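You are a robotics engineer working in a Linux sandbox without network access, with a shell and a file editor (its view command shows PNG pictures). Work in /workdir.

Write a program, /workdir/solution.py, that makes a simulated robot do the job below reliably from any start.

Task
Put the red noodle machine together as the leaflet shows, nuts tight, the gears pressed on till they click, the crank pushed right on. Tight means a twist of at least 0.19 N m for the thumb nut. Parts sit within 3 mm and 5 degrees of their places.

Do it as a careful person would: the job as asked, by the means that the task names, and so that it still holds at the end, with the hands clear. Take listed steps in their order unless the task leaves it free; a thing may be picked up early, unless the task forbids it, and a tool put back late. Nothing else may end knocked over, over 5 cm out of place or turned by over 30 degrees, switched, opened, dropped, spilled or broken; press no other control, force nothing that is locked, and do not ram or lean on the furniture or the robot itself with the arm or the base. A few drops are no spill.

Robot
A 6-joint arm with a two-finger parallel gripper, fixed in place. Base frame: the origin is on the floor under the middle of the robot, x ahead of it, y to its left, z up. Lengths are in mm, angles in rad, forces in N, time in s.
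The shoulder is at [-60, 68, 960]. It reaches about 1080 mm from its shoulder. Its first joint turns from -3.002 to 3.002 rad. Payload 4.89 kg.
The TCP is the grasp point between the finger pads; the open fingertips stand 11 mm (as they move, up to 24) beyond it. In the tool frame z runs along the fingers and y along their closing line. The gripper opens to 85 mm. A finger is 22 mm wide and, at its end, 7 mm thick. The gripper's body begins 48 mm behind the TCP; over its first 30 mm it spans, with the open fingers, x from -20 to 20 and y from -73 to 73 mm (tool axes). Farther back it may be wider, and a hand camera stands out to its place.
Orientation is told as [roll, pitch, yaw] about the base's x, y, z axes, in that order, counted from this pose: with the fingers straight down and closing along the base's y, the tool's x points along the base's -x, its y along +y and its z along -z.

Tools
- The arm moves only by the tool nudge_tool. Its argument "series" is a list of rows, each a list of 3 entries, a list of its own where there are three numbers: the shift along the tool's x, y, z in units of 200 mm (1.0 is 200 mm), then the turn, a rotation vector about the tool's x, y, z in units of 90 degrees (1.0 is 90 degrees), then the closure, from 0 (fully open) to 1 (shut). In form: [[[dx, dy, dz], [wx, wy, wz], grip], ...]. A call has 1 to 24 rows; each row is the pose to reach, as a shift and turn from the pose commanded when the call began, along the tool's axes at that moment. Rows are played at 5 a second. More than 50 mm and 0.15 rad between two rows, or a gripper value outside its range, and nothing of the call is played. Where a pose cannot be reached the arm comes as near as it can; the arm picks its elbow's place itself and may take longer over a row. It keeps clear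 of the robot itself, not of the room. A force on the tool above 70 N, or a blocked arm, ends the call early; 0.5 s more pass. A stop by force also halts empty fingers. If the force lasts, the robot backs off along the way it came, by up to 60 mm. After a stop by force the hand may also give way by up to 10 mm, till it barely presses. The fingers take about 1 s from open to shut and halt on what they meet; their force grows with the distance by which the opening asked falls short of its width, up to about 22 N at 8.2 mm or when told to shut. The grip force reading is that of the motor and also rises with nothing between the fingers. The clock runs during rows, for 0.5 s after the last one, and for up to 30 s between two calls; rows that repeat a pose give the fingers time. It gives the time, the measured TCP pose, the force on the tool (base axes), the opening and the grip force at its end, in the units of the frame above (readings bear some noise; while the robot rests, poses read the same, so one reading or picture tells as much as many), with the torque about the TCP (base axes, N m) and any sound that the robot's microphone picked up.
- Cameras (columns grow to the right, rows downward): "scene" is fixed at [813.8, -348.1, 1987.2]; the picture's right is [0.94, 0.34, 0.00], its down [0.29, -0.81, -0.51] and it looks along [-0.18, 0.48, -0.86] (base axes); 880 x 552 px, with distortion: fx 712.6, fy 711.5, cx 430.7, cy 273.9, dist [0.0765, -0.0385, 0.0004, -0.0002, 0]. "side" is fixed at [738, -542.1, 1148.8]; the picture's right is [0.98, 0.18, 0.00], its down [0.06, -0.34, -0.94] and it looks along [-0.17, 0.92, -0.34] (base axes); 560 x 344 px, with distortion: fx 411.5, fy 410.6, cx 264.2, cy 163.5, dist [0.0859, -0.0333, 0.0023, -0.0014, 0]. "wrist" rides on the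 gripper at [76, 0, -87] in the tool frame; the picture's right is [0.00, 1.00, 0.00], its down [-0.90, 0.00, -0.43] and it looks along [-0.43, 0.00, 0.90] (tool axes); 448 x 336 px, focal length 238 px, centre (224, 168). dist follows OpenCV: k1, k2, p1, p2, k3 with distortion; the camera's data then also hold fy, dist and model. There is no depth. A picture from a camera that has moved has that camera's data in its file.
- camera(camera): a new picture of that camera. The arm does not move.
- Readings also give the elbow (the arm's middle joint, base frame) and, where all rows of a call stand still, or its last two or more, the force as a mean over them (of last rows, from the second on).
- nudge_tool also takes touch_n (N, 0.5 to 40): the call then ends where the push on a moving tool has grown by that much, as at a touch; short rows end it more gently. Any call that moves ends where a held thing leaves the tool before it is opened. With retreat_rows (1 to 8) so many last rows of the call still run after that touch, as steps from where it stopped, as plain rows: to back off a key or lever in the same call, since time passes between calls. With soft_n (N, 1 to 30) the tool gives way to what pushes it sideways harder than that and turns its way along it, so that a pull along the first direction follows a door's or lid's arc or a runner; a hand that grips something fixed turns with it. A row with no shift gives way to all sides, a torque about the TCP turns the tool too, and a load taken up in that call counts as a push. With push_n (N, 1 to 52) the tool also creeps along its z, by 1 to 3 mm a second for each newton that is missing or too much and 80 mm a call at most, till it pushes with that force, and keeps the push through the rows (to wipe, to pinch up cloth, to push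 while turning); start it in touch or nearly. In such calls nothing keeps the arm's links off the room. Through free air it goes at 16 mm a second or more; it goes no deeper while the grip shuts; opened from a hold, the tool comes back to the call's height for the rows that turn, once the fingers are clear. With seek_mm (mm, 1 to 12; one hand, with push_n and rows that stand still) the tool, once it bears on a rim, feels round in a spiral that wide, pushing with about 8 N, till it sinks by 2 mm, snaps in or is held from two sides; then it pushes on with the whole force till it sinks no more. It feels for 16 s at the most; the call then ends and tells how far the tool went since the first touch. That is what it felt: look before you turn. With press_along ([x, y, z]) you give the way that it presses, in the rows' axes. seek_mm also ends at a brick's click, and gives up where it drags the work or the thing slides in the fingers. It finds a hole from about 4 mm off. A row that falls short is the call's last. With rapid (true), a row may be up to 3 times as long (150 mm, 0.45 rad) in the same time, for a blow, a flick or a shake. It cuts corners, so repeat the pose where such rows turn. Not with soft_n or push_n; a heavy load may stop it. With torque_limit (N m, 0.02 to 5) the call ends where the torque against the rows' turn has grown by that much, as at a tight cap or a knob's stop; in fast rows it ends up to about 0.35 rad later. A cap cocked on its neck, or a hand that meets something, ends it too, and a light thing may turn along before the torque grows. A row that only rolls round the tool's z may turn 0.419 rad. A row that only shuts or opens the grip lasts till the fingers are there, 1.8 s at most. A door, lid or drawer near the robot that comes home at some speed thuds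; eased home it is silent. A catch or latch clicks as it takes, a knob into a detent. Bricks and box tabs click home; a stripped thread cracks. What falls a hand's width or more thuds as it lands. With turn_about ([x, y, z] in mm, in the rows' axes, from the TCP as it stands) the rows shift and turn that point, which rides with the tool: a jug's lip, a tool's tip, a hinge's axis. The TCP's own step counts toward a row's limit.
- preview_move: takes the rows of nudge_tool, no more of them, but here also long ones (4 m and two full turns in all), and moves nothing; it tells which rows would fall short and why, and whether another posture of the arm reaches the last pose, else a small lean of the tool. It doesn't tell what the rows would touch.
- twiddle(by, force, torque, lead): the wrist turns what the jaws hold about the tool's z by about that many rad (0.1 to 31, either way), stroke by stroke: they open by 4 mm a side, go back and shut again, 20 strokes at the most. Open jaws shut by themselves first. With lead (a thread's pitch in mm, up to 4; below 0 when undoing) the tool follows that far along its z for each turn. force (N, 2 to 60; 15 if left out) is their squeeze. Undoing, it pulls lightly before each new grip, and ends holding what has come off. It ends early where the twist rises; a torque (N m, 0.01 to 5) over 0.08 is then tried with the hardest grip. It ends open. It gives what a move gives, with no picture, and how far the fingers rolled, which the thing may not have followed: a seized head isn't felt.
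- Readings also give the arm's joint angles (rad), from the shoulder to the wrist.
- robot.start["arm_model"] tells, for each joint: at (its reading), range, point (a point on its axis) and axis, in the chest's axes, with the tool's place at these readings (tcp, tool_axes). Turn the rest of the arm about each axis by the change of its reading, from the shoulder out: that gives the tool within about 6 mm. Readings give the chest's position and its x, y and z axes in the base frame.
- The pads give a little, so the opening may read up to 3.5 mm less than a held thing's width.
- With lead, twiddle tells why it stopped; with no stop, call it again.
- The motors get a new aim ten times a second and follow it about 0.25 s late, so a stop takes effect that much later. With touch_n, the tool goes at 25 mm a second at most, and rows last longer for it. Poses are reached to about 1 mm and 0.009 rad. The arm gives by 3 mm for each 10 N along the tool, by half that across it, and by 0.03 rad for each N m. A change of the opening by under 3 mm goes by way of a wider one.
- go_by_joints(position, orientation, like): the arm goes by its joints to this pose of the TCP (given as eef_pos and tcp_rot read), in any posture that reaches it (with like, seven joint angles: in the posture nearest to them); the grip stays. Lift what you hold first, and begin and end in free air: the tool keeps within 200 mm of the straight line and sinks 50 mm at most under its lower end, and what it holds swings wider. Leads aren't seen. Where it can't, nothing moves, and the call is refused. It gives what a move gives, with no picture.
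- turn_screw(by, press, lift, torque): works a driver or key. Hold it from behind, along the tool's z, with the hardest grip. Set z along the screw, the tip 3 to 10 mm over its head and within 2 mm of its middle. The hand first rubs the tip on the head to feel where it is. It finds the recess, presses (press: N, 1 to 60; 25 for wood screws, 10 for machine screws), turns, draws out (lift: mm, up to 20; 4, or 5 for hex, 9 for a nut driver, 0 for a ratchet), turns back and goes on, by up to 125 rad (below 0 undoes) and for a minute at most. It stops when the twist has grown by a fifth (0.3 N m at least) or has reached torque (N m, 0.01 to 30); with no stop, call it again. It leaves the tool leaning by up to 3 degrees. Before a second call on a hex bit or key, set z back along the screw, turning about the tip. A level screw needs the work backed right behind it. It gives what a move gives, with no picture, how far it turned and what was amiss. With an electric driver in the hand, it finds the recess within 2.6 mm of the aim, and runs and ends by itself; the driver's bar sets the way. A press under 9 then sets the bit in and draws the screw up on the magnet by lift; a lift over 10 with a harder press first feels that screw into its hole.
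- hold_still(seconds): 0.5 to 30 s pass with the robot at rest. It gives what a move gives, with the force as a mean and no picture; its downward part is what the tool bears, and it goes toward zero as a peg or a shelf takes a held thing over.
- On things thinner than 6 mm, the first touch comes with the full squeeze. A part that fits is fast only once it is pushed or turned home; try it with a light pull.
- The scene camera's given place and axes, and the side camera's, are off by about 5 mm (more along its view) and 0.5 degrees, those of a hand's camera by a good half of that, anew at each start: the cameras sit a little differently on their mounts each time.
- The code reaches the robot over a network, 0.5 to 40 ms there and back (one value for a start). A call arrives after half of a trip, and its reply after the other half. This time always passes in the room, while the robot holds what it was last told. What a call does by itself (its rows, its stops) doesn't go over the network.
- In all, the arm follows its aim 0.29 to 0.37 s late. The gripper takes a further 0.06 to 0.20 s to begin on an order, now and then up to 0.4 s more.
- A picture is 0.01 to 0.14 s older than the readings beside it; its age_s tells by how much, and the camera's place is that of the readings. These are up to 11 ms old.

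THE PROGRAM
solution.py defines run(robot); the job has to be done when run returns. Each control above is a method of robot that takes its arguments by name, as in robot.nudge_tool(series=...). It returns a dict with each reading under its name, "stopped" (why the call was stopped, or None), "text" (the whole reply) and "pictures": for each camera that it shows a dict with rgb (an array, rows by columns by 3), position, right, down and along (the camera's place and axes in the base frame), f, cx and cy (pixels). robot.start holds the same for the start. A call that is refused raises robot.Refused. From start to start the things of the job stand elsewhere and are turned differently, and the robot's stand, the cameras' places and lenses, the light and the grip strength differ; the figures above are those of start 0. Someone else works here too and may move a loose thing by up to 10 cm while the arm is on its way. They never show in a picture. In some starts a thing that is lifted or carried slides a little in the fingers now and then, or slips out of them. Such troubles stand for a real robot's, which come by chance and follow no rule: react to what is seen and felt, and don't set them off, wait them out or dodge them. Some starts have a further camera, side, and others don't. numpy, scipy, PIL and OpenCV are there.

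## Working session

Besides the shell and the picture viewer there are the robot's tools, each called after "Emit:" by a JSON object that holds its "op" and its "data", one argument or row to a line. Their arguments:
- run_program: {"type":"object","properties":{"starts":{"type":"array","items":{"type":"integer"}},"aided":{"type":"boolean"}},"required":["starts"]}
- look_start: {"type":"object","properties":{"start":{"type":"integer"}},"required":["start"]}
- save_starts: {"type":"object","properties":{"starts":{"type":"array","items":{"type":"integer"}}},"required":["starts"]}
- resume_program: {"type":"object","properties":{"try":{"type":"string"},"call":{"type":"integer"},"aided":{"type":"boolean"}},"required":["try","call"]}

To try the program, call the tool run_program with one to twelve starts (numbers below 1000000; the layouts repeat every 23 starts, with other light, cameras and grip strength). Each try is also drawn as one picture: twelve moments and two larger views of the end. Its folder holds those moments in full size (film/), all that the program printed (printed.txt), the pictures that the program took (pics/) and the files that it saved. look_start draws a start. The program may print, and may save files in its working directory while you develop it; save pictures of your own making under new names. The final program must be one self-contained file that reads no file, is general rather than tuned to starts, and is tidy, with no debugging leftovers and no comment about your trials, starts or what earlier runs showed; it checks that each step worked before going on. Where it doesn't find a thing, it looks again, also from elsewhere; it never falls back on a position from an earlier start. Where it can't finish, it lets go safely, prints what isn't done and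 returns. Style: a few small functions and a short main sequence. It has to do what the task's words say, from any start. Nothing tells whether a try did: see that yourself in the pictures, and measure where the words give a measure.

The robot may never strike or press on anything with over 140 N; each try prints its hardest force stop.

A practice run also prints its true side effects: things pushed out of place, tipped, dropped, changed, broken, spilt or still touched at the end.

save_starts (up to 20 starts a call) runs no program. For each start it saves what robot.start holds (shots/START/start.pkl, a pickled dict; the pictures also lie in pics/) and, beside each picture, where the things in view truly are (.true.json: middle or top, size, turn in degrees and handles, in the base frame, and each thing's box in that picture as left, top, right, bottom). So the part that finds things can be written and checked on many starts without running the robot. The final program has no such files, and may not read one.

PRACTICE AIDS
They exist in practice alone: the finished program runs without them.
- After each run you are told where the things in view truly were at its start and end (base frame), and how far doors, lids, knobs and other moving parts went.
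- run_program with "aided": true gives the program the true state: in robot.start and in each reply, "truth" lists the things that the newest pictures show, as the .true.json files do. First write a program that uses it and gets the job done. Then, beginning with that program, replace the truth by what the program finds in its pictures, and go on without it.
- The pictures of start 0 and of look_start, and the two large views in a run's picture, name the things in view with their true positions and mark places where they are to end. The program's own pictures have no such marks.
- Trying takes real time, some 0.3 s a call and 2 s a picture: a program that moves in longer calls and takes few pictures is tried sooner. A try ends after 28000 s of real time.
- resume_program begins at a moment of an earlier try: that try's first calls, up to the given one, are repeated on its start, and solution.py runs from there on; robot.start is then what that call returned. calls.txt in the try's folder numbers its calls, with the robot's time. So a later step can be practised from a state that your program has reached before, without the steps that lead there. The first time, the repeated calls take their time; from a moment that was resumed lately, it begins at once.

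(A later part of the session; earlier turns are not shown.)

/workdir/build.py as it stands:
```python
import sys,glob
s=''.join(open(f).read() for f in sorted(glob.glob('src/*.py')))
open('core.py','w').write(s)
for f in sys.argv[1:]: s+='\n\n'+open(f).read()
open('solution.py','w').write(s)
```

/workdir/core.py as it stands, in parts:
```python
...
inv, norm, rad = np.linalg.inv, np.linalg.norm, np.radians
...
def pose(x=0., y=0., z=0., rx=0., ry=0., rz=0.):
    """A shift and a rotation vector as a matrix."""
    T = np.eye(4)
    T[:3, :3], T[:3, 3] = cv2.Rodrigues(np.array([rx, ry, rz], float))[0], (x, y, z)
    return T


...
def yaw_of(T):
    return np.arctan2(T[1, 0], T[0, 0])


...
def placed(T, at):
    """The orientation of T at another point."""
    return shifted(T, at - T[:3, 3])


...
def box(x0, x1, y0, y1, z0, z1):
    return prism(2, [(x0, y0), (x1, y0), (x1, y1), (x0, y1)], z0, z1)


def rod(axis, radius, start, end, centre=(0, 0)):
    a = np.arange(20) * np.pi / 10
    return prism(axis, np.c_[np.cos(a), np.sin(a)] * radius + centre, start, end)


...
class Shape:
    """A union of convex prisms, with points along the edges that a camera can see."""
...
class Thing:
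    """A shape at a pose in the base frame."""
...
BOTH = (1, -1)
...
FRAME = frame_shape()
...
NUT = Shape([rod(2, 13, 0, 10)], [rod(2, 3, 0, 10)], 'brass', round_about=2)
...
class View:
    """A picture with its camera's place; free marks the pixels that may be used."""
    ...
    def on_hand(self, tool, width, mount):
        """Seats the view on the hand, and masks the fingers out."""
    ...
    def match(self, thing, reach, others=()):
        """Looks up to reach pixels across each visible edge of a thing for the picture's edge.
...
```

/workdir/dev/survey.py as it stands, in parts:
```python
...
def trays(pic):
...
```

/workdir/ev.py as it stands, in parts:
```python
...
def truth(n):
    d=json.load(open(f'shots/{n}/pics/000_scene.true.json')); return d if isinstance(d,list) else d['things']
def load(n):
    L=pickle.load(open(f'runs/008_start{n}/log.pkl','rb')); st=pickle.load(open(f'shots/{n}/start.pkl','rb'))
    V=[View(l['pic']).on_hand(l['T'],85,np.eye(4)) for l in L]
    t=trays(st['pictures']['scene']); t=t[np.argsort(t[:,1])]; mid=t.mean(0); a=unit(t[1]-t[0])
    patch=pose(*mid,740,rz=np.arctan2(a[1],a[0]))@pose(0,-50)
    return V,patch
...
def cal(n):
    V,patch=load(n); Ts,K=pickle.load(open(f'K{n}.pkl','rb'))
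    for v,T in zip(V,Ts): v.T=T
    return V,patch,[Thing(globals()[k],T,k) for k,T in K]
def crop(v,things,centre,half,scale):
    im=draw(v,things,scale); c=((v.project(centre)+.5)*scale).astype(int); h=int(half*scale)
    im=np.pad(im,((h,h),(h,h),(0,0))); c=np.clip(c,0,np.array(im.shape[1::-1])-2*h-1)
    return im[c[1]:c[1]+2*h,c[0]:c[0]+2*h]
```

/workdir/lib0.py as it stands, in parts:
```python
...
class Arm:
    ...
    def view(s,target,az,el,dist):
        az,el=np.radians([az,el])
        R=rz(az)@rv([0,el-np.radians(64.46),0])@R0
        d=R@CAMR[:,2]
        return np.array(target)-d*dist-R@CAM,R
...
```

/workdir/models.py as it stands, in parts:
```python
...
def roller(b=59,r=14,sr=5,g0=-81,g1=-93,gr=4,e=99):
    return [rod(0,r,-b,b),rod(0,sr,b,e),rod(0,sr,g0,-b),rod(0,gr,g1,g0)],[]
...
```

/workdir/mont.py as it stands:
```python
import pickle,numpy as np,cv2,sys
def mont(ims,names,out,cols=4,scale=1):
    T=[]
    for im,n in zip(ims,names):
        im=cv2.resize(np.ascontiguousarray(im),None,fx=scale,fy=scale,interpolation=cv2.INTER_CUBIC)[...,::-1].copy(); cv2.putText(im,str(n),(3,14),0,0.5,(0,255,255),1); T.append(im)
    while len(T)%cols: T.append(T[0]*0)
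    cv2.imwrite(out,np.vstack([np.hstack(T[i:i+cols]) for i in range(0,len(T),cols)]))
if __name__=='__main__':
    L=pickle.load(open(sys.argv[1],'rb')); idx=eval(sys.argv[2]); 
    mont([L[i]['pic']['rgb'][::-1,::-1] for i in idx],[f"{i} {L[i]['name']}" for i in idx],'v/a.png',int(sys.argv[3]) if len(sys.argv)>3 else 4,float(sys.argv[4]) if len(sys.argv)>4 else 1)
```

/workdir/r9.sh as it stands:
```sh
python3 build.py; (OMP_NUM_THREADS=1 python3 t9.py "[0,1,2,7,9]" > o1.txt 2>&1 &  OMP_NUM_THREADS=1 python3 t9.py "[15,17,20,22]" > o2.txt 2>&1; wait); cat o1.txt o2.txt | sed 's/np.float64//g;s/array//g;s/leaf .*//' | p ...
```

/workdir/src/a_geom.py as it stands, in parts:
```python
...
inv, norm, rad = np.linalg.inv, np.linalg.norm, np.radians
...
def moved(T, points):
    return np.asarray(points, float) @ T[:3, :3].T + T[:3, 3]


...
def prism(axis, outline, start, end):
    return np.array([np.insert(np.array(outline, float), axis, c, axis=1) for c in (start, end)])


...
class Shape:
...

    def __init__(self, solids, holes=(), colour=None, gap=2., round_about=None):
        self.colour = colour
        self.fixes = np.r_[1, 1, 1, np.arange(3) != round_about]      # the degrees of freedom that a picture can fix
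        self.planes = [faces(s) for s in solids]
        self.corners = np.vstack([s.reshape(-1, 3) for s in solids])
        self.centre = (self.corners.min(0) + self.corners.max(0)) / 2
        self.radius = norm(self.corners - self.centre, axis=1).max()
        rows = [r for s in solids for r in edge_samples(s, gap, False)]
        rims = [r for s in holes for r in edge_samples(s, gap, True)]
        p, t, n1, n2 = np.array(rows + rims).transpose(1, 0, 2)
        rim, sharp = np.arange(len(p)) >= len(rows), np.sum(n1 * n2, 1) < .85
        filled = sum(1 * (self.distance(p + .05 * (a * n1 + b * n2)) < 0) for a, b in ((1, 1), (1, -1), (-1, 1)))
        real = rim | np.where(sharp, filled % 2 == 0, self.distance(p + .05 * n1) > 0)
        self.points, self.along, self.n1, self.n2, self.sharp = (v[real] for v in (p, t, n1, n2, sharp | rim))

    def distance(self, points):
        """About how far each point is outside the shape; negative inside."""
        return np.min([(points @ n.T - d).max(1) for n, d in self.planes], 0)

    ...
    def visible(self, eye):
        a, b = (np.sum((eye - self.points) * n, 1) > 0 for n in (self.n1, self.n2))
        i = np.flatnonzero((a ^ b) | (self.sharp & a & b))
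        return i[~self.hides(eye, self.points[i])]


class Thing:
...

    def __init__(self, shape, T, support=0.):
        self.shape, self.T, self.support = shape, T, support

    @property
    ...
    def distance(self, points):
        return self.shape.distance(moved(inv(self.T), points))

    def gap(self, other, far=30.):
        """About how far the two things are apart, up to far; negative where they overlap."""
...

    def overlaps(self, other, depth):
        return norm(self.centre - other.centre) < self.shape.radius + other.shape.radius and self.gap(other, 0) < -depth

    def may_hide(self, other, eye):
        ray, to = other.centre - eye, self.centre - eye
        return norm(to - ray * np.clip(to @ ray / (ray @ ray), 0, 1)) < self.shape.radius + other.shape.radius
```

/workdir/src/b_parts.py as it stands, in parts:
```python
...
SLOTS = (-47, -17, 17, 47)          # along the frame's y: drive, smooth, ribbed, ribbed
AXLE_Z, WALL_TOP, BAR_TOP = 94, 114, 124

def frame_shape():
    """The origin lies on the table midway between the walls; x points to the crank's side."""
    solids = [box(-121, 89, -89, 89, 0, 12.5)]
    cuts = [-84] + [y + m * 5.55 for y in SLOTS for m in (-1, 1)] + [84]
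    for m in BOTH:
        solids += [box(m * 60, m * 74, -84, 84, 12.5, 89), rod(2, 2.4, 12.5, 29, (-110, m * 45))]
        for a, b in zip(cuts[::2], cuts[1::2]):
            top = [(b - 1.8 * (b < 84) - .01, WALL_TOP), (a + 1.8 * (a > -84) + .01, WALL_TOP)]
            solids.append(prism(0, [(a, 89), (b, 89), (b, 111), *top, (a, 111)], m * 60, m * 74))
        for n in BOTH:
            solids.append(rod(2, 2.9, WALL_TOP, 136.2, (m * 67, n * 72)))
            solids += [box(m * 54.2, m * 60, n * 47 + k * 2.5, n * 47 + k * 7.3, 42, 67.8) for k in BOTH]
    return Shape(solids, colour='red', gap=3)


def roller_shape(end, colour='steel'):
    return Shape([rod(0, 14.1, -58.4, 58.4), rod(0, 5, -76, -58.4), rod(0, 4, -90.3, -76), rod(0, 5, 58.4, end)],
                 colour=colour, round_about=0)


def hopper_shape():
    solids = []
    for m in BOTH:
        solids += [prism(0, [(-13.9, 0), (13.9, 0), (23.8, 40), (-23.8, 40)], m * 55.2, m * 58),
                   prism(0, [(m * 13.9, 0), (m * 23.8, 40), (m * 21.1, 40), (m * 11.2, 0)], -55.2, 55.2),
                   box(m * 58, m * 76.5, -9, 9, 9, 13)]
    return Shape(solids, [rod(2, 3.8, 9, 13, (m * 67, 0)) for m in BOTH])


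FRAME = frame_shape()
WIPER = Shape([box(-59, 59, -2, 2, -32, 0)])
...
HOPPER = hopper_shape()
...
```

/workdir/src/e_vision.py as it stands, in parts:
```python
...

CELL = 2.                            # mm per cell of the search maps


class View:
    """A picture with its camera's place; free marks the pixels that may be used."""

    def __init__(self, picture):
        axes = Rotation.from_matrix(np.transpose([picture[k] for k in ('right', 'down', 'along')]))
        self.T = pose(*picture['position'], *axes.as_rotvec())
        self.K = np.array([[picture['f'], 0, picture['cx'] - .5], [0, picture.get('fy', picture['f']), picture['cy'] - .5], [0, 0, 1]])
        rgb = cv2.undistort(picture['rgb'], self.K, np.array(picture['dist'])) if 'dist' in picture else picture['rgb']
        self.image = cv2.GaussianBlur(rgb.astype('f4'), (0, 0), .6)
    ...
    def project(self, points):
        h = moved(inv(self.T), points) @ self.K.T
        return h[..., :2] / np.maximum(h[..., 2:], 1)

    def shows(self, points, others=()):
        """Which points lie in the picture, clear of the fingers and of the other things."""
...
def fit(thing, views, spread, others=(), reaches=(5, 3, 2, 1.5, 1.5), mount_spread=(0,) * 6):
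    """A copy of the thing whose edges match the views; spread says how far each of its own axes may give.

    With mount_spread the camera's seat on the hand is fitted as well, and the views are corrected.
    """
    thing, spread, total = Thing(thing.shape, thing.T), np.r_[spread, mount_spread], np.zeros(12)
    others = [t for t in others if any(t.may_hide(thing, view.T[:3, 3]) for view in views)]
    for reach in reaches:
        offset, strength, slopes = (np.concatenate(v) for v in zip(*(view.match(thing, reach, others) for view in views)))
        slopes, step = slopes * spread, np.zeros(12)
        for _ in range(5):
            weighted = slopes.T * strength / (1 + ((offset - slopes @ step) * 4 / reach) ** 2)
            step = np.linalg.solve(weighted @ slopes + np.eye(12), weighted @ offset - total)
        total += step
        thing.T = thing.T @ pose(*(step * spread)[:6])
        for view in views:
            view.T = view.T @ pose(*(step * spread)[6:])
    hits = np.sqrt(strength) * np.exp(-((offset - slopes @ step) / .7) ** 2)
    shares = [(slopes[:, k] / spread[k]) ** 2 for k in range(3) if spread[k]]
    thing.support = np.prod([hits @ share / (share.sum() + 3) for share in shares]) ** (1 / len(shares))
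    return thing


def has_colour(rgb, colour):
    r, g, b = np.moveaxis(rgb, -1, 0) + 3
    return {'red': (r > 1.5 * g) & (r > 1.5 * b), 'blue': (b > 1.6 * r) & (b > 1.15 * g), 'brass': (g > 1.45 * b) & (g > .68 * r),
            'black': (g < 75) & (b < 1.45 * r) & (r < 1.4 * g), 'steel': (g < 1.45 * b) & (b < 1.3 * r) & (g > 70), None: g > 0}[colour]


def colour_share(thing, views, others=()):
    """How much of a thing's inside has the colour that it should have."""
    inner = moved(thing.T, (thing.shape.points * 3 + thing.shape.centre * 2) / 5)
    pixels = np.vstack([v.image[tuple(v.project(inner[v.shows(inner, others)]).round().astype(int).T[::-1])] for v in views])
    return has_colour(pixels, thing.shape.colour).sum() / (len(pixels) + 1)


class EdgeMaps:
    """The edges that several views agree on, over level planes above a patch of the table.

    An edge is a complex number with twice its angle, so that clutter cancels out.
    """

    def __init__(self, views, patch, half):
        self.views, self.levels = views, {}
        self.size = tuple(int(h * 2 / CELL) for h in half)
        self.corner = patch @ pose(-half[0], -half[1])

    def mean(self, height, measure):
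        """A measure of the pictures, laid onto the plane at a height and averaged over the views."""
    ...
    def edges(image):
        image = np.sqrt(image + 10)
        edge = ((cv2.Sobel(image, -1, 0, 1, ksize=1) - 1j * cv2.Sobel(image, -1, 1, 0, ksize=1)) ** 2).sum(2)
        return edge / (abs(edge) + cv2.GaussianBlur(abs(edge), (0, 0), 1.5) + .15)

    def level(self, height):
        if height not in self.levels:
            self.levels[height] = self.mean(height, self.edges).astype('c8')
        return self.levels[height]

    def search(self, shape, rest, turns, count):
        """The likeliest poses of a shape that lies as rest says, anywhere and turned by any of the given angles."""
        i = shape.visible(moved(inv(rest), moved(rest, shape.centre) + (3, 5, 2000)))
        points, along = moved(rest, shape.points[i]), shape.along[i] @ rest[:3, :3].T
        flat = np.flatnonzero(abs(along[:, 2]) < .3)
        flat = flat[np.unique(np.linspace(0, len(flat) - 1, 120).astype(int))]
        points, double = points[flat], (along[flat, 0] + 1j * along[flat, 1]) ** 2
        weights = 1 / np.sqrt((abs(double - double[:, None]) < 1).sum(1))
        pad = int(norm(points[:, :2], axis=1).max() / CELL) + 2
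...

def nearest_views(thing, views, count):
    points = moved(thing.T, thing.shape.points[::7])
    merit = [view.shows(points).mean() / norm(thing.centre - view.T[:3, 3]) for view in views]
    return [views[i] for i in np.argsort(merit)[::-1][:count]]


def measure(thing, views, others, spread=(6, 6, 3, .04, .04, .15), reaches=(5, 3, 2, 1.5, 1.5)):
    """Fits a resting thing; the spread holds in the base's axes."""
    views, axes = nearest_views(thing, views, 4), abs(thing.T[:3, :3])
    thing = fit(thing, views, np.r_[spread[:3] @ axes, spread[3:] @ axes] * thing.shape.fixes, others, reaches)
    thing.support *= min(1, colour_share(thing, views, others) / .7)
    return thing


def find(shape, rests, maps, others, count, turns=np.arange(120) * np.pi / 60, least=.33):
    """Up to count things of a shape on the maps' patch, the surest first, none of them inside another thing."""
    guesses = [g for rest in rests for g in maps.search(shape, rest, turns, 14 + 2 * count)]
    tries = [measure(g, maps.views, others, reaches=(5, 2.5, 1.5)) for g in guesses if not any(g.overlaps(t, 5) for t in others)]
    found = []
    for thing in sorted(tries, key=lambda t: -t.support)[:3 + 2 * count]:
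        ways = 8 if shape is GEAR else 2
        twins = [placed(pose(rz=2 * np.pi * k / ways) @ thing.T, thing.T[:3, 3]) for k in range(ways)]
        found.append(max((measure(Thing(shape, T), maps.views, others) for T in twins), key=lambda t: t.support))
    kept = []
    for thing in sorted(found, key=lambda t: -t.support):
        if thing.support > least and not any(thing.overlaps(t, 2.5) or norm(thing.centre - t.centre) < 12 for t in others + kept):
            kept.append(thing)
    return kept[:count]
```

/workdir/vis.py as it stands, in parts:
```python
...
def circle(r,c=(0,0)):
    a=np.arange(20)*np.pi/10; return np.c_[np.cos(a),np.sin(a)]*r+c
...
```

View /workdir/v/a.png

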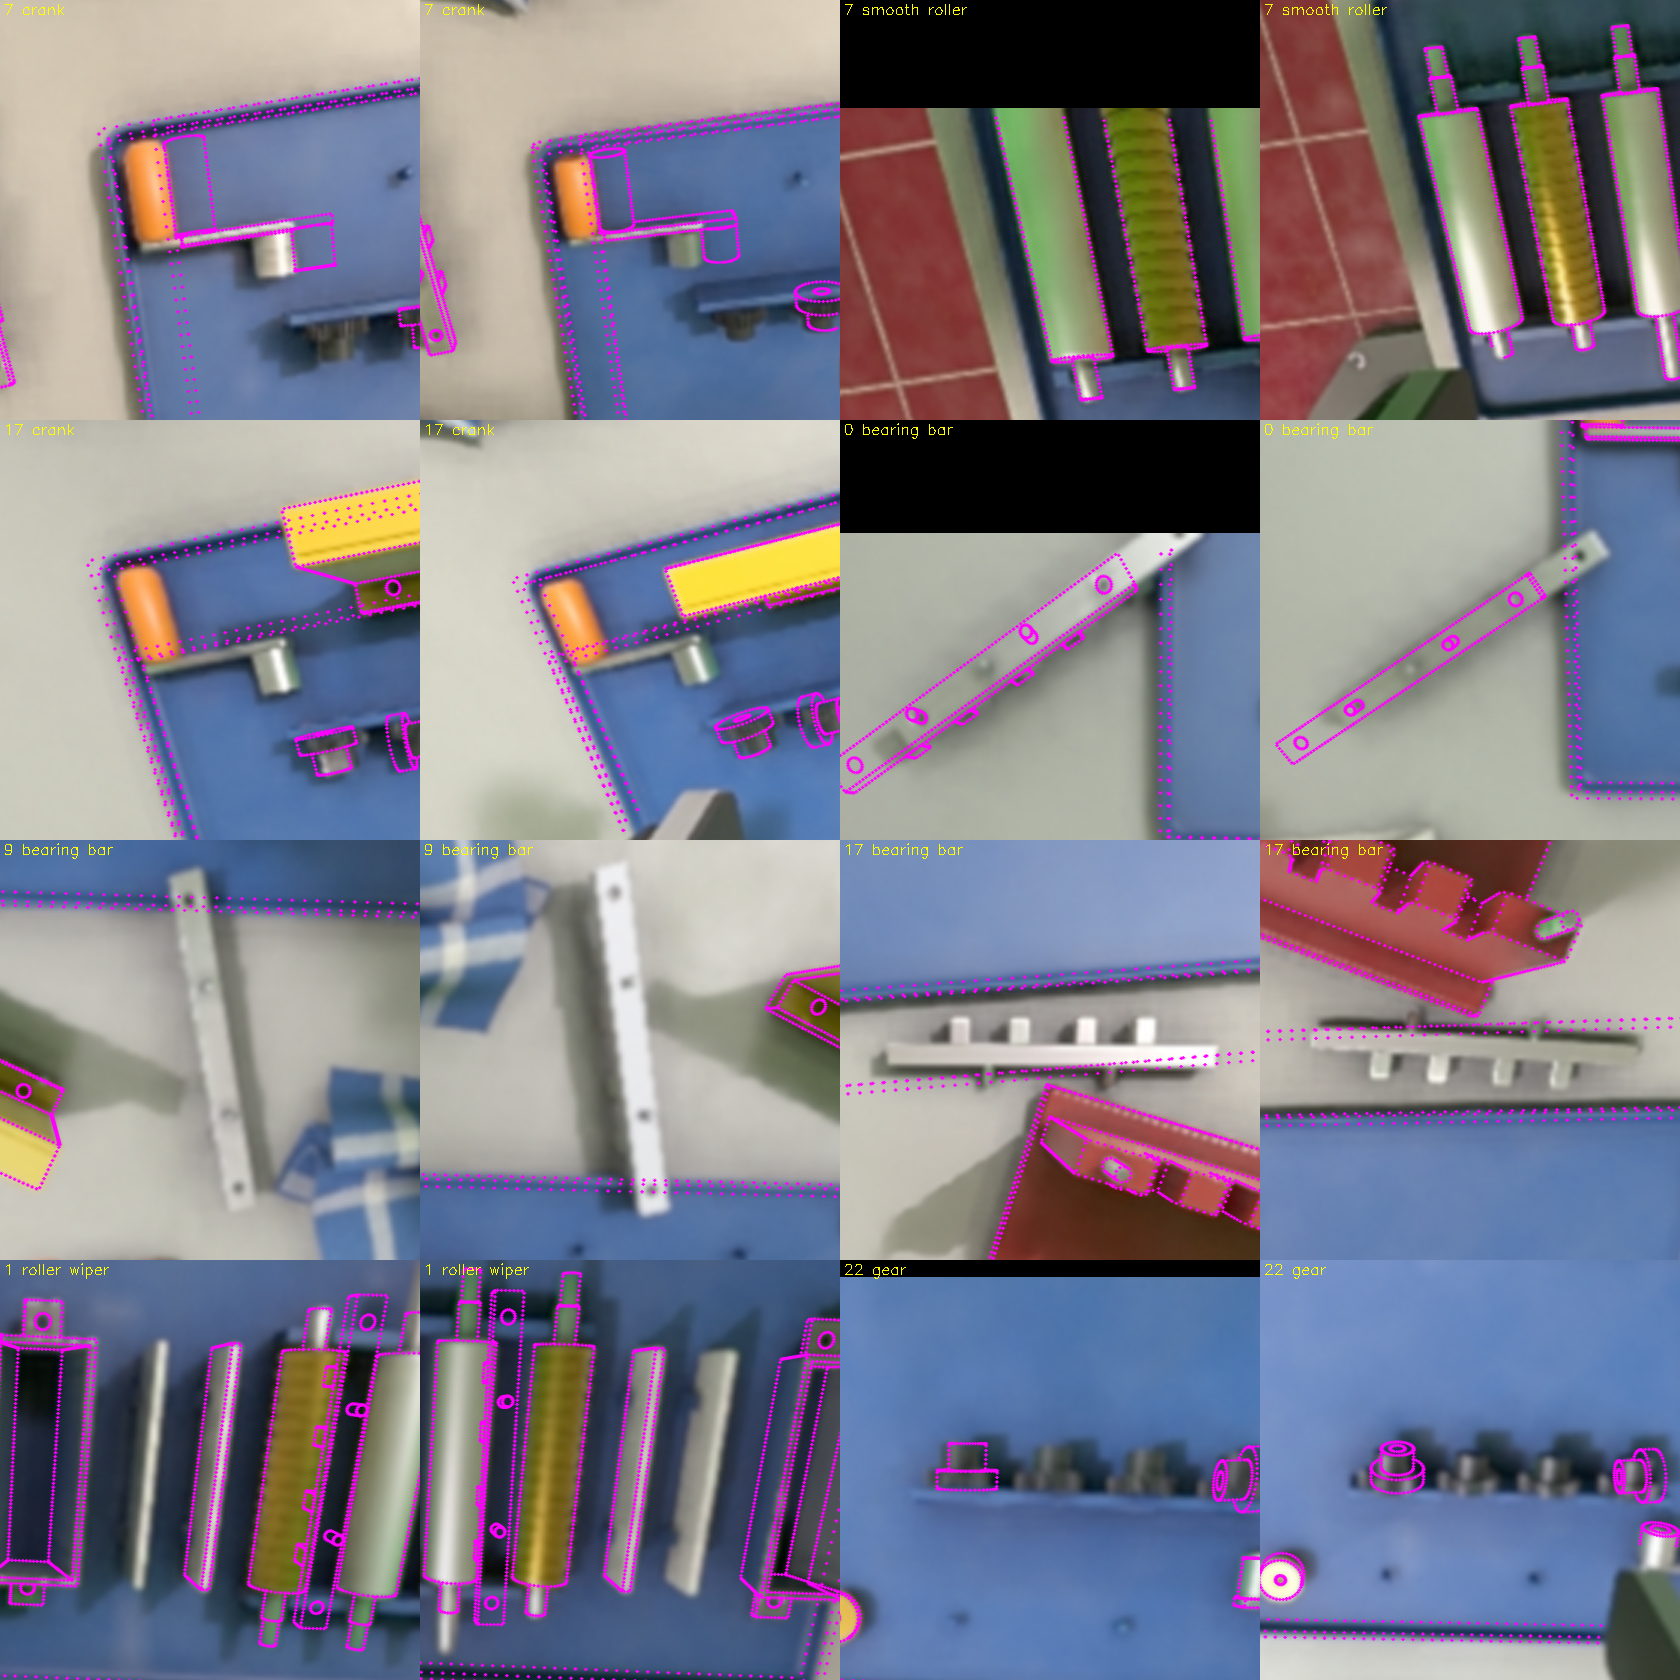

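```bash
cd /workdir && python3 - <<'EOF'
s=open('/workdir/src/e_vision.py').read()
s=s.replace("** (1 / len(shares))\n","** (1 / len(shares))\n    thing.evidence = np.sum(hits - .3)\n")
open('/workdir/src/e_vision.py','w').write(s)
EOF
python3 build.py; cat > t11.py <<'EOF'
from ev import *
def tray(L,W,h,t): return Shape([box(-L,L,m*(W-t),m*W,0,h) for m in BOTH]+[box(m*(L-t),m*L,t-W,W-t,0,h) for m in BOTH],gap=6)
def climb(build,x,steps,items,spread):
    def score(x):
        sh=build(*x); return np.mean([fit(Thing(sh,T),V,spread,reaches=(2,1.5)).support for T,V in items])
    best=score(x)
    for scale in (2,1,1,.5):
        for k in range(len(x)):
            for m in (1,-1):
                while True:
                    y=list(x); y[k]+=m*steps[k]*scale
                    if y[k]<=0: break
                    s=score(y)
                    if s<=best: break
                    x,best=y,s
    return x,round(best,2)
if __name__=='__main__':
    for n in (7,17,22):
        V,patch,K=cal(n)
        for t in [k for k in K if k.support=='TRAY'][:1+(n==22)]:
            T=placed(pose(rz=yaw_of(t.T)),np.r_[t.T[:2,3],K[0].T[2,3]]); W=nearest_views(t,V,6)
            print(n,(inv(patch)@T)[:2,3].round(),[climb(tray,x,[.7,.7,1,.7],[(T,W)],(3,3,.01,0,0,.02)) for x in ([169,124,14,4],[167,122,11,4])])
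        nuts=[(t.T,nearest_views(t,V,5)) for t in K if t.support=='NUT']
        print(climb(lambda r,h,b:Shape([rod(2,r,0,h)],[rod(2,b,0,h)]),[13,10,3],[.3,.6,.3],nuts,(2,2,2,.01,.01,0)),[round(T[2,3]-K[0].T[2,3],1) for T,_ in nuts])
EOF
python3 t11.py | sed 's/np.float64//g'
```

```text
7 [-320.   50.] [([169.7, 122.94999999999999, 13, 0.5000000000000002], (0.51)), ([164.89999999999998, 123.05000000000001, 9, 4], (0.33))]
([13, 9.100000000000001, 2.7], (0.69)) [(9.2), (9.4), (4.6), (4.6)]
17 [-325.   58.] [([170.4, 123.65, 14, 3.65], (0.4)), ([169.8, 120.6, 11, 4.3500000000000005], (0.38))]
([12.85, 9.1, 2.7], (0.65)) [(4.1), (8.9), (8.8), (9.1)]
22 [-272.   61.] [([169.35, 124.0, 12, 6.099999999999998], (0.41)), ([171.55, 126.20000000000002, 11.5, 4], (0.42))]
22 [310.  57.] [([169, 125.4, 13, 4], (0.4)), ([168.04999999999998, 124.10000000000001, 12, 0.15000000000000024], (0.49))]
([13, 9.4, 2.6999999999999997], (0.57)) [(8.5), (4.3), (5.1), (5.0)]
```

```bash
cd /workdir && cat >> ev.py <<'EOF'
def old(path):
    L=pickle.load(open(path,'rb')); V=[]
    for l in L:
        T=np.eye(4); T[:3,:3]=l['R']; T[:3,3]=l['p']; v=View(l['pic']).on_hand(T,85,np.eye(4)); v.name=l['name']; V.append(v)
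    return V
EOF
cat > t12.py <<'EOF'
from ev import *
from mont import mont
V=old('runs/006_start14/log.pkl'); print([v.name for v in V])
t=truth(14)[0]; f=Thing(FRAME,pose(*t['centre'][:2],740,rz=rad(t['yaw']))@pose(16))
f=fit(f,V,(2,2,1,.003,.003,.02),reaches=(6,5,4,3,2,1.5,1.5),mount_spread=(2,2,3,.005,.005,.005)); print(f.support,f.T[:3,3])
n=fit(Thing(NUT,pose(577,-391,745)),V[24:30],(5,5,5,.01,.01,0),reaches=(8,6,4,3,2,1.5)); print(n.support,n.T[:3,3])
mont([crop(v,[],n.centre,36,4)[::-1,::-1] for v in V[24:30]],range(6),'v/a.png',6,1); pickle.dump(([v.T for v in V],n.T),open('n14.pkl','wb'))
EOF
python3 t12.py
```

```text
['frame_107_64_260', 'frame_197_64_240', 'frame_287_64_330', 'frame_377_64_260', 'frame_377_35_260', 'frame_107_88_300', 'frame_287_40_300', 'crank_90_85_160', 'crank_180_85_160', 'crank_0_62_160', 'crank_270_62_160', 'crank_0_40_160', 'crank_45_40_160', 'crank_270_40_160', 'crank_315_40_160', 'guard_65_85_210', 'guard_155_85_210', 'guard_65_62_210', 'guard_155_62_210', 'guard_245_62_210', 'guard_335_62_210', 'guard_245_40_210', 'guard_335_40_210', 'guard_380_40_210', 'nut_180_85_150', 'nut_90_85_150', 'nut_0_62_150', 'nut_-90_62_150', 'nut_0_35_150', 'nut_-90_35_150']
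0.5826269547921561 [684.16438794 -89.18811713 740.41636028]
0.5826481694311788 [ 580.27937964 -391.6114854   749.46113605]
```

View /workdir/v/a.png

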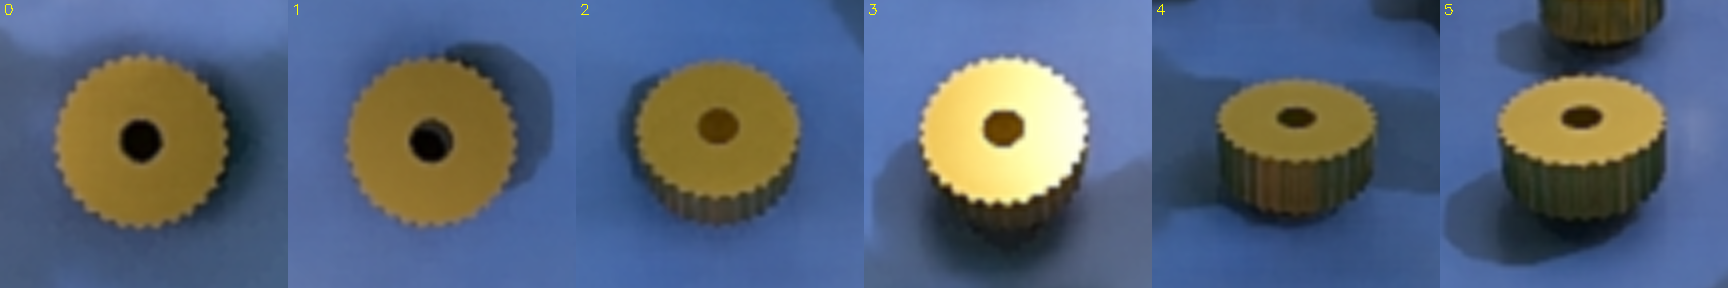

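```bash
cd /workdir
python3 - <<'EOF'
s=open('/workdir/src/a_geom.py').read()
s=s.replace('''    def __init__(self, solids, holes=(), colour=None, gap=2., round_about=None):
        self.colour = colour
''','''    def __init__(self, name, solids, holes=(), colour=None, gap=2., round_about=None):
        self.name, self.colour = name, colour
''')
s=s.replace('''        rows = [r for s in solids''','''        bulk = np.array([np.ptp(s.reshape(-1, 3), axis=0).prod() for s in solids])
        self.inner = np.vstack([s.mean((0, 1)) * (1 - k) + s.reshape(-1, 3) * k
                                for s, b in zip(solids, bulk) if b > .9 * bulk.max() for k in (.4, .7)])
        rows = [r for s in solids''')
s=s.replace('''    def __init__(self, shape, T, support=0.):
        self.shape, self.T, self.support = shape, T, support
''','''    def __init__(self, shape, T):
        self.shape, self.T, self.support, self.evidence = shape, T, 0., 0.
''')
open('/workdir/src/a_geom.py','w').write(s)

s=open('/workdir/src/b_parts.py').read()
s=s.replace("Shape(solids, colour='red'","Shape('frame', solids, colour='red'").replace("return Shape(solids, [rod(2, 3.8","return Shape('hopper', solids, [rod(2, 3.8")
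a=s.index('def roller_shape'); b=s.index('def hopper_shape')
s=s[:a]+'''def roller_shape(name, end):
    """The gear's seat is at -x."""
    return Shape(name, [rod(0, 14.1, -58.4, 58.4), rod(0, 5, -76, -58.4), rod(0, 4, -90.3, -76), rod(0, 5, 58.4, end)], round_about=0)


def gear_shape(name, places, **options):
    solids = [rod(0, r, a, b, (y, 0)) for y in places for r, a, b in ((14.8, -4.1, 4.1), (9, 4.1, 16.1))]
    return Shape(name, solids, [rod(0, 4.2, -4.1, 16.1, (y, 0)) for y in places], 'black', **options)


'''+s[b:]
s=s[:s.index('FRAME = frame_shape()')]+'''FRAME, HOPPER = frame_shape(), hopper_shape()
DRIVE, SMOOTH, RIBBED = roller_shape('drive roller', 100.3), roller_shape('smooth roller', 77.3), roller_shape('ribbed roller', 77.3)
GEAR, GEAR_ROW = gear_shape('gear', [0], round_about=0), gear_shape('row of gears', PEGS)
WIPER = Shape('wiper', [box(-59, 59, -2, 2, -32, 0)])
BAR = Shape('bar', [box(-84, 84, -7, 7, -10, 0)] + [box(x - 4.8, x + 4.8, -6.9, 6.9, -23, -10) for x in SLOTS]
            + [rod(2, 2.6, 0, 10.7, (m * 32, 0)) for m in BOTH], [rod(2, 3.4, -10, 0, (m * 72, 0)) for m in BOTH])
NUT = Shape('thumb nut', [rod(2, 12.9, 5, 14.6), rod(2, 8, 0, 5)], [rod(2, 3, 0, 14.6)], 'brass', round_about=2)
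GUARD = Shape('guard', [box(-63.8, 63.8, *side) for side in ((3, 17.1, 0, 10), (-.8, 3, 0, 103), (-17.5, -.8, 100, 103))],
              [rod(2, 3.5, 0, 10, (m * 45, 8.3)) for m in BOTH], 'brass')
CRANK = Shape('crank', [rod(0, 10, 0, 20), box(20, 24.4, -9.3, 65.5, -7.3, 7.3), rod(0, 9.9, 25.4, 69, (58, 0))], [rod(0, 5.25, 0, 20)])
TRAY = Shape('tray', [box(-170, 170, -124.5, 124.5, 0, 4)] + [box(-170, 170, m * 120.5, m * 124.5, 4, 12) for m in BOTH]
             + [box(m * 166, m * 170, -120.5, 120.5, 4, 12) for m in BOTH], colour='blue', gap=6)
LEAFLET = Shape('leaflet', [prism(0, [(0, 0), (148, 257), (150, 256), (2, 0)], -210, 210)], gap=8)


'''
s=s.replace("AXLE_Z, WALL_TOP","PEGS = (-67.5, -22.5, 22.5, 67.5)    # where the gears hang in their rack\nAXLE_Z, WALL_TOP")
open('/workdir/src/b_parts.py','w').write(s)

s=open('/workdir/src/e_vision.py').read()
a=s.index('def has_colour'); b=s.index('class EdgeMaps')
s=s[:a]+'''def has_colour(rgb, colour):
    r, g, b = np.moveaxis(rgb, -1, 0) + 3
    return {'red': (r > 1.5 * g) & (r > 1.5 * b), 'blue': (b > 1.6 * r) & (b > 1.15 * g), 'brass': (g > 1.45 * b) & (g > .68 * r),
            'black': (g < 80) & (b < 1.45 * r) & (r < 1.4 * g), None: g > 0}[colour]


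def colours_of(thing, views, others=()):
    inner = moved(thing.T, thing.shape.inner)
    return np.vstack([v.image[tuple(v.project(inner[v.shows(inner, others)]).round().astype(int).T[::-1])] for v in views])


'''+s[b:]
a=s.index('    def search(self'); b=s.index('def nearest_views')
s=s[:a]+'''    def stamp(self, planes, points, shares):
        """For each cell, the weighted sum of padded planes at points around it."""
        (w, h), total = self.size, np.zeros(self.size[::-1], 'f4')
        for plane, (x, y), share in zip(planes, (points[:, :2] / CELL).round().astype(int) + PAD, shares):
            cv2.scaleAdd(plane[y:y + h, x:x + w], share, total, total)
        return total

    def search(self, shape, rest, turns, count):
        """The likeliest poses of a shape that lies as rest says, anywhere and turned by any of the given angles."""
        i = shape.visible(moved(inv(rest), moved(rest, shape.centre) + (3, 5, 2000)))
        i = some(i[abs(shape.along[i] @ rest[2, :3]) < .3], 90)
        points, inner = moved(rest, shape.points[i]), moved(rest, some(shape.inner, 23))
        double = (shape.along[i] @ (rest[0, :3] + 1j * rest[1, :3])) ** 2
        weights = 1 / np.sqrt((abs(double - double[:, None]) < 1).sum(1))
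        planes = [plane for z in points[:, 2] for plane in self.level(5 * round(z / 5))]
        if shape.colour:
            tint = np.pad(self.mean(inner[:, 2].mean(), lambda image: has_colour(image, shape.colour)), PAD).astype('f4')
        best, which = np.full(self.size[::-1], -1.), np.zeros(self.size[::-1])
        for turn in turns:
            shares = (double * np.exp(2j * turn) * weights / weights.sum()).view(float)
            score = self.stamp(planes, moved(pose(rz=turn), points).repeat(2, 0), shares)
            if shape.colour:
                share = self.stamp([tint] * len(inner), moved(pose(rz=turn), inner), [1 / len(inner)] * len(inner))
                score = share + score if shape.colour == 'black' else score * (np.minimum(share, .6) + .1)
            which[score > best] = turn
            best = np.maximum(best, score)
        found = []
        for _ in range(count):
            y, x = np.unravel_index(best.argmax(), best.shape)
            found.append(Thing(shape, self.corner @ pose(x * CELL, y * CELL, rz=which[y, x]) @ rest))
            cv2.circle(best, (int(x), int(y)), int(4 + (shape.radius / 40) ** 2), -1, -1)
        return found


'''+s[b:]
s=s.replace("self.levels[height] = self.mean(height, self.edges).astype('c8')","edges = np.pad(self.mean(height, self.edges), PAD)\n            self.levels[height] = edges.real.astype('f4'), edges.imag.astype('f4')")
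s=s.replace("CELL = 2.                            # mm per cell of the search maps","CELL, PAD = 2., 135                  # the search maps: mm per cell, cells of margin")
s=s.replace("class View:","def some(items, count):\n    return items[np.unique(np.linspace(0, len(items) - 1, count).astype(int))]\n\n\nclass View:")
s=s.replace("    thing.support *= min(1, colour_share(thing, views, others) / .7)","    right = has_colour(colours_of(thing, views, others), thing.shape.colour)\n    thing.support *= min(1, 2 * right.sum() / (len(right) + 1))")
s=s[:s.index('def find(')]+'''def best_way_round(thing, views, others, **options):
    """Tries a thing that looks much the same when turned about."""
    ways = 8 if thing.shape is GEAR else 2
    twins = [placed(pose(rz=2 * np.pi * k / ways) @ thing.T, thing.T[:3, 3]) for k in range(ways)]
    return max((measure(Thing(thing.shape, T), views, others, **options) for T in twins), key=lambda t: t.evidence)


def find(shape, rests, maps, others, count, turns=np.arange(120) * np.pi / 60, least=.2):
    """Up to count things of a shape on the maps' patch, the surest first, none of them inside another thing."""
    guesses = [g for rest in rests for g in maps.search(shape, rest, turns, 12 + 3 * count)]
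    tries = [measure(g, maps.views, others, reaches=(5, 2.5, 1.5)) for g in guesses if not any(g.overlaps(t, 5) for t in others)]
    tries = [best_way_round(t, maps.views, others) for t in sorted(tries, key=lambda t: -t.support)[:3 + 2 * count]]
    found = []
    for thing in sorted(tries, key=lambda t: -t.support):
        if thing.support > least and not any(thing.overlaps(t, 1.5) for t in others + found):
            found.append(thing)
    return found[:count]


def name_rollers(rollers, views):
    """The two yellowest rollers are ribbed; of the others, the one with a long shaft is the drive roller."""
    def yellowness(roller):
        r, _, b = np.median(colours_of(roller, nearest_views(roller, views, 4)), 0) + 3
        return r / b
    rollers = sorted(rollers, key=yellowness)
    long = [best_way_round(Thing(DRIVE, r.T), views, []) for r in rollers[:2]]
    k = int(np.argmax([a.evidence - b.evidence for a, b in zip(long, rollers)]))
    return [long[k], rollers[1 - k]] + [Thing(RIBBED, r.T) for r in rollers[2:]]


'''
open('/workdir/src/e_vision.py','w').write(s)
s=open('/workdir/src/a_geom.py').read()
s=s.replace('''        return norm(self.centre - other.centre) < self.shape.radius + other.shape.radius and self.gap(other, 0) < -depth''','''        if norm(self.centre - other.centre) > self.shape.radius + other.shape.radius:
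            return False
        flat = [placed(t.T, t.T[:3, 3]) for t in (self, other)]
        return self.gap(other, 0) < -depth''').replace("        flat = [placed(t.T, t.T[:3, 3]) for t in (self, other)]\n","")
open('/workdir/src/a_geom.py','w').write(s)
EOF
cat > t9.py <<'EOF'
from ev import *
HALF=np.arange(60)*np.pi/60
K=[('tray',TRAY,[pose()],2,HALF),('gear guard',GUARD,[pose(z=2)],1),('roller',SMOOTH,[pose(z=24)],4),
 ('crank',CRANK,[pose(z=14),pose(z=14,rx=np.pi)],1),('hopper',HOPPER,[pose(z=2)],1,HALF),
 ('gear',GEAR_ROW,[pose(z=25)],1,HALF),('nut',NUT,[pose(z=2)],4,[0]),('roller wiper',WIPER,[pose(z=38)],2,HALF),('bearing bar',BAR,[pose(z=26),pose(z=9,rx=np.pi/2)],2)]
for n in eval(sys.argv[1]):
    V,patch=load(n); tr=truth(n); t0=time.time()
    f=find(FRAME,[pose()],EdgeMaps(V[:14],patch,(660,400)),[],1,least=.05)[0]
    for _ in range(2):
        f=best_way_round(f,V,[])
        f=fit(f,V,(2,2,1,.003,.003,.02),reaches=(5,4,3,2,1.5,1.5),mount_spread=(2,2,3,.005,.005,.005))
    M=EdgeMaps(V[:14],placed(patch,np.r_[patch[:2,3],f.T[2,3]]),(660,400)); known=[f]; print(n,'frame',round(f.support,2),(moved(f.T,(-16,0,0))-tr[0]['centre']).round(1)[:2],end=' ')
    P=patch@pose(0,-280); lf=find(LEAFLET,[pose()],EdgeMaps(V[:14],P,(400,150)),known,1,np.pi+np.radians(np.arange(-21,22,3)),least=0)
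    print('leaf',round(lf[0].support,2),(inv(patch)@lf[0].T)[:2,3].round(),end=' '); known+=lf; trs=[]
    for name,shape,rests,cnt,*tu in K:
        c=find(shape,rests,M,known,cnt+1,*tu,least=.1); extra=c[cnt:]; c=c[:cnt]; sup=[x.support for x in c]
        if shape is SMOOTH: c=name_rollers(c,M.views)
        if shape is GEAR_ROW: c=[Thing(GEAR,c[0].T@pose(y=y)) for y in PEGS]
        (trs if shape is TRAY else known).extend(c)
        E=[min([norm(x.centre-t['centre']) for t in tr if t['name']==(x.shape.name if name=='roller' else name)],default=0) for x in c]
        print(' ',name[-5:],*[f'{x:.2f}' for x in sup],*[f'({e:.0f})' for e in E if e>3],f'/{extra[0].support:.2f}' if extra else '',end='|')
    print(round(time.time()-t0)); pickle.dump(([v.T for v in V],[([k for k,v in globals().items() if v is t.shape and k.isupper()][0],t.T) for t in known+trs]),open(f'K{n}.pkl','wb'))
EOF
sed -i 's/;s\/leaf .\*\/\/. | paste - - |/'"'"' |/' r9.sh; sed -i 's/Thing(globals()\[k\],T,k)/Thing(globals()[k],T)/' ev.py; sh r9.sh
```

```text
0 frame .43 [ . -.4] leaf .78 [ 43. -188.] tray .40 .37 | guard .54 /.24| oller .43 .40 .39 .38 /.22| crank .45 /.45| opper .34 /.20| gear .30 /.23| nut .62 .62 .61 .61 /.57| wiper .58 .57 /.55| g bar .41 .38 /.22|43
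1 frame .41 [.3 .3] leaf .65 [ -19. -164.] tray .38 .34 /.20| guard .56 /.29| oller .49 .40 .38 .37 /.23| crank .44 /.31| opper .39 /.23| gear .27 /.11| nut .61 .61 .55 .55 /.54| wiper .59 .59 /.42| g bar .40 .40 /.23|39
2 frame .43 [-.2 .7] leaf .56 [-119. -178.] tray .44 .39 | guard .57 /.40| oller .50 .43 .41 .38 /.24| crank .40 (3) /.35| opper .35 (3) /.29| gear .28 (3) /.22| nut .54 .54 .53 .50 /.50| wiper .65 .60 (193) /.49| g bar .43 .40 /.25|38
7 frame .54 [-.4 .1] leaf .37 [ 36. -135.] tray .40 .22 | guard .63 /.30| oller .55 .52 .44 .39 /.25| crank .49 /.30| opper .60 /.28| gear .42 /.26| nut .70 .66 .64 .58 /.14| wiper .54 .54 /.51| g bar .49 .48 /.32|39
9 frame .41 [-. -.5] leaf .8 [ 54. -181.] tray .39 .33 | guard .52 /.38| oller .42 .39 .37 .37 /.22| crank .42 /.26| opper .41 /.24| gear .26 (44) | nut .64 .64 .62 .60 /.59| wiper .57 .56 /.54| g bar .43 .41 /.24|37
15 frame .44 [ .1 -.7] leaf .42 [ 31. -184.] tray .41 .35 | guard .54 /.41| oller .45 .40 .39 .39 /.27| crank .47 /.33| opper .48 /.25| gear .24 (3) (3) | nut .55 .54 .52 .51 /.48| wiper .61 .61 /.53| g bar .41 .38 /.23|43
17 frame .52 [-.2 .4] leaf .75 [ 95. -146.] tray .42 .42 /.23| guard .63 /.62| oller .53 .48 .39 .38 /.23| crank .57 /.57| opper .57 /.33| gear .32 /.26| nut .68 .68 .66 .62 /.62| wiper .68 .68 /.68| g bar .55 .50 /.30|37
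20 frame .48 [-.5 .2] leaf .63 [ -85. -171.] tray .44 .40 | guard .59 /.40| oller .52 .45 .39 .37 /.27| crank .50 /.30| opper .54 /.31| gear .33 /.12| nut .65 .65 .65 .63 /.62| wiper .69 .69 /.68| g bar .57 .34 /.31|38
22 frame .43 [.2 .4] leaf .48 [ 14. -143.] tray .40 .36 | guard .53 /.44| oller .49 .44 .41 .39 /.22| crank .49 /.48| opper .42 /.25| gear .26 /.17| nut .60 .52 .52 .51 | wiper .61 .61 /.57| g bar .50 .42 /.29|41
```

```bash
cd /workdir && python3 - <<'EOF'
s=open('/workdir/src/a_geom.py').read()
a=s.index('    def overlaps('); b=s.index('    def may_hide(')
s=s[:a]+'''    def overlaps(self, other, depth):
        if norm(self.centre - other.centre) > self.shape.radius + other.shape.radius:
            return False
        return self.gap(other, 0) < -depth or other.distance(moved(self.T, self.shape.inner)).min() < 1 - depth / 2

'''+s[b:]
open('/workdir/src/a_geom.py','w').write(s)
s=open('/workdir/src/e_vision.py').read()
s=s.replace("(r < 1.4 * g), None: g > 0}","(r < 1.4 * g), 'steel': (g > 70) & (b < 1.25 * r) & (g < 1.6 * b), None: g > 0}")
s=s.replace("min(1, 2 * right.sum() / (len(right) + 1))","min(1, 1.25 * right.sum() / (len(right) + 1))")
open('/workdir/src/e_vision.py','w').write(s)
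s=open('/workdir/src/b_parts.py').read()
s=s.replace("[box(-59, 59, -2, 2, -32, 0)])","[box(-59, 59, -2, 2, -32, 0)], colour='steel')").replace("(m * 72, 0)) for m in BOTH])","(m * 72, 0)) for m in BOTH], 'steel')")
open('/workdir/src/b_parts.py','w').write(s)
EOF
sh r9.sh
```

```text
0 frame .43 [ . -.4] leaf .78 [ 43. -188.] tray .34 .28 | guard .54 /.22| oller .43 .40 .39 .38 /.22| crank .45 /.33| opper .34 /.18| gear .19 /.10| nut .58 .57 .54 .32 | wiper .58 .55 | g bar .41 .38 /.14|40
1 frame .41 [.3 .3] leaf .65 [ -19. -164.] tray .38 .26 /.15| guard .56 /.18| oller .49 .40 .38 .37 /.23| crank .44 /.31| opper .39 /.23| gear .20 | nut .61 .55 .52 .52 | wiper .59 .49 /.33| g bar .40 .40 |38
2 frame .43 [-.2 .7] leaf .56 [-119. -178.] tray .39 .29 | guard .57 /.38| oller .50 .43 .41 .38 /.24| crank .40 (3) /.35| opper .35 (3) /.22| gear .23 (3) /.13| nut .54 .51 .50 .48 | wiper .65 .49 (6) /.12| g bar .43 .40 |41
7 frame .54 [-.4 .1] leaf .37 [ 36. -135.] tray .34 .14 | guard .63 /.29| oller .55 .52 .44 .39 /.25| crank .49 /.30| opper .60 /.28| gear .42 | nut .70 .63 .58 .54 /.12| wiper .54 .51 /.23| g bar .49 .48 |41
9 frame .41 [-. -.5] leaf .8 [ 54. -181.] tray .39 .32 | guard .52 /.38| oller .42 .39 .37 .37 /.22| crank .42 /.26| opper .41 /.24| gear .23 (44) | nut .60 .59 .59 .52 | wiper .57 .56 /.18| g bar .43 .41 |40
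15 frame .44 [ .1 -.7] leaf .42 [ 31. -184.] tray .37 .30 | guard .54 /.39| oller .45 .40 .39 .39 /.27| crank .47 /.33| opper .48 /.24| gear .20 (3) (3) | nut .55 .54 .52 .48 | wiper .61 .53 (6) /.32| g bar .41 .38 /.20|40
17 frame .52 [-.2 .4] leaf .75 [ 95. -146.] tray .42 .31 | guard .63 /.48| oller .53 .48 .39 .38 /.23| crank .57 /.29| opper .57 /.28| gear .28 | nut .68 .66 .62 .58 /.13| wiper .68 .53 | g bar .55 .50 |39
20 frame .48 [-.5 .2] leaf .63 [ -85. -171.] tray .38 .28 | guard .59 /.26| oller .52 .45 .39 .37 /.27| crank .50 /.30| opper .54 /.25| gear .24 | nut .65 .65 .59 .57 | wiper .69 .68 /.28| g bar .57 .34 /.24|42
22 frame .43 [.2 .4] leaf .48 [ 14. -143.] tray .36 .35 | guard .53 /.44| oller .49 .44 .41 .39 /.22| crank .49 /.32| opper .42 /.16| gear .22 /.17| nut .56 .52 .49 .47 | wiper .61 .57 /.28| g bar .50 .42 |42
```

```bash
cd /workdir && cat > t13.py <<'EOF'
from ev import *
from t11 import climb
from mont import mont
V=old('runs/005_start19/log.pkl'); print([(i,v.name) for i,v in enumerate(V) if 'gear' in v.name or 'wip' in v.name])
tr=truth(19); t=tr[0]; f=Thing(FRAME,pose(*t['centre'][:2],740,rz=rad(t['yaw']))@pose(16))
f=fit(f,V,(2,2,1,.003,.003,.02),reaches=(6,5,4,3,2,1.5,1.5),mount_spread=(2,2,3,.005,.005,.005)); print(f.support,f.T[:3,3])
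g=np.array([t['centre'] for t in tr if t['name']=='gear']); d=g[3]-g[0]; a=np.arctan2(d[1],d[0])+np.pi/2
G=[v for v in V if 'gear' in v.name]
row=max((fit(Thing(GEAR_ROW,pose(*g.mean(0),rz=a+k)@pose(-6)),G,(3,3,2,.01,.01,.03)) for k in(0,np.pi)),key=lambda t:t.evidence); print(row.support,row.T[:3,3])
def build(L,x0,th,top): return Shape('p',[box(-x0-th,-x0,-L,L,-21,top)])
for top in(8,12,16):
  x=[88,5,5,top]
  def score(x): return sum(np.sum((np.sqrt(s)*np.exp(-(o/.7)**2))-.3) for o,s,_ in (v.match(Thing(build(*x),row.T),1.5,[row]) for v in G))
  best=score(x)
  for it in range(3):
    for k in range(4):
        for dlt in np.arange(-6,6.1,.5):
            y=list(x); y[k]+=dlt
            if min(y)>0 and score(y)>best: xb,best=y,score(y)
        x=xb
  print(x,best)
plate=Thing(build(*x),row.T)
W=[v for v in V if 'wip' in v.name]; w=[t for t in tr if 'wiper' in t['name']]
ws=[fit(Thing(WIPER,pose(*t['centre'][:2],778,rz=rad(t['yaw']))),W,(1,1,1,.02,.02,.02),reaches=(2,1.5,1.5)) for t in w]; print([(x.support,x.T[2,3]) for x in ws])
mont([crop(v,[row,plate],moved(row.T,(0,50,0)),70,3)[::-1,::-1] for v in G[2::2][:2]]+[crop(v,ws[:1],moved(ws[0].T,(30,0,-10)),70,3)[::-1,::-1] for v in W[-2:]],range(6),'v/a.png',4,1)
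EOF
python3 t13.py | sed 's/np.float64//g'
```

```text
[(25, 'wiper_-95_85_165'), (26, 'wiper_-5_85_165'), (27, 'wiper_-95_55_165'), (28, 'wiper_-5_55_165'), (29, 'wiper_85_55_165'), (30, 'wiper_-95_35_165'), (31, 'wiper_-5_35_165'), (40, 'gear_90_85_150'), (41, 'gear_0_55_150'), (42, 'gear_90_55_150'), (43, 'gear_180_55_150'), (44, 'gear_270_55_150'), (45, 'gear_0_35_150'), (46, 'gear_270_35_150')]
0.5607261374196797 [ 742.62403247 -216.58157547  740.1389594 ]
0.47242759979455173 [ 759.7103039  -535.56743646  765.73012944]
[(89.5), (5.0), (4.5), (6.5)] 459.66635907050124
[(89.0), (4.0), 5, (5.5)] 187.8021843882621
[(81.5), (5.0), (4.5), (6.5)] 377.4039869395892
[((0.5223091072914794), (777.9558476293996)), ((0.5929063634146945), (778.0896116883478))]
```

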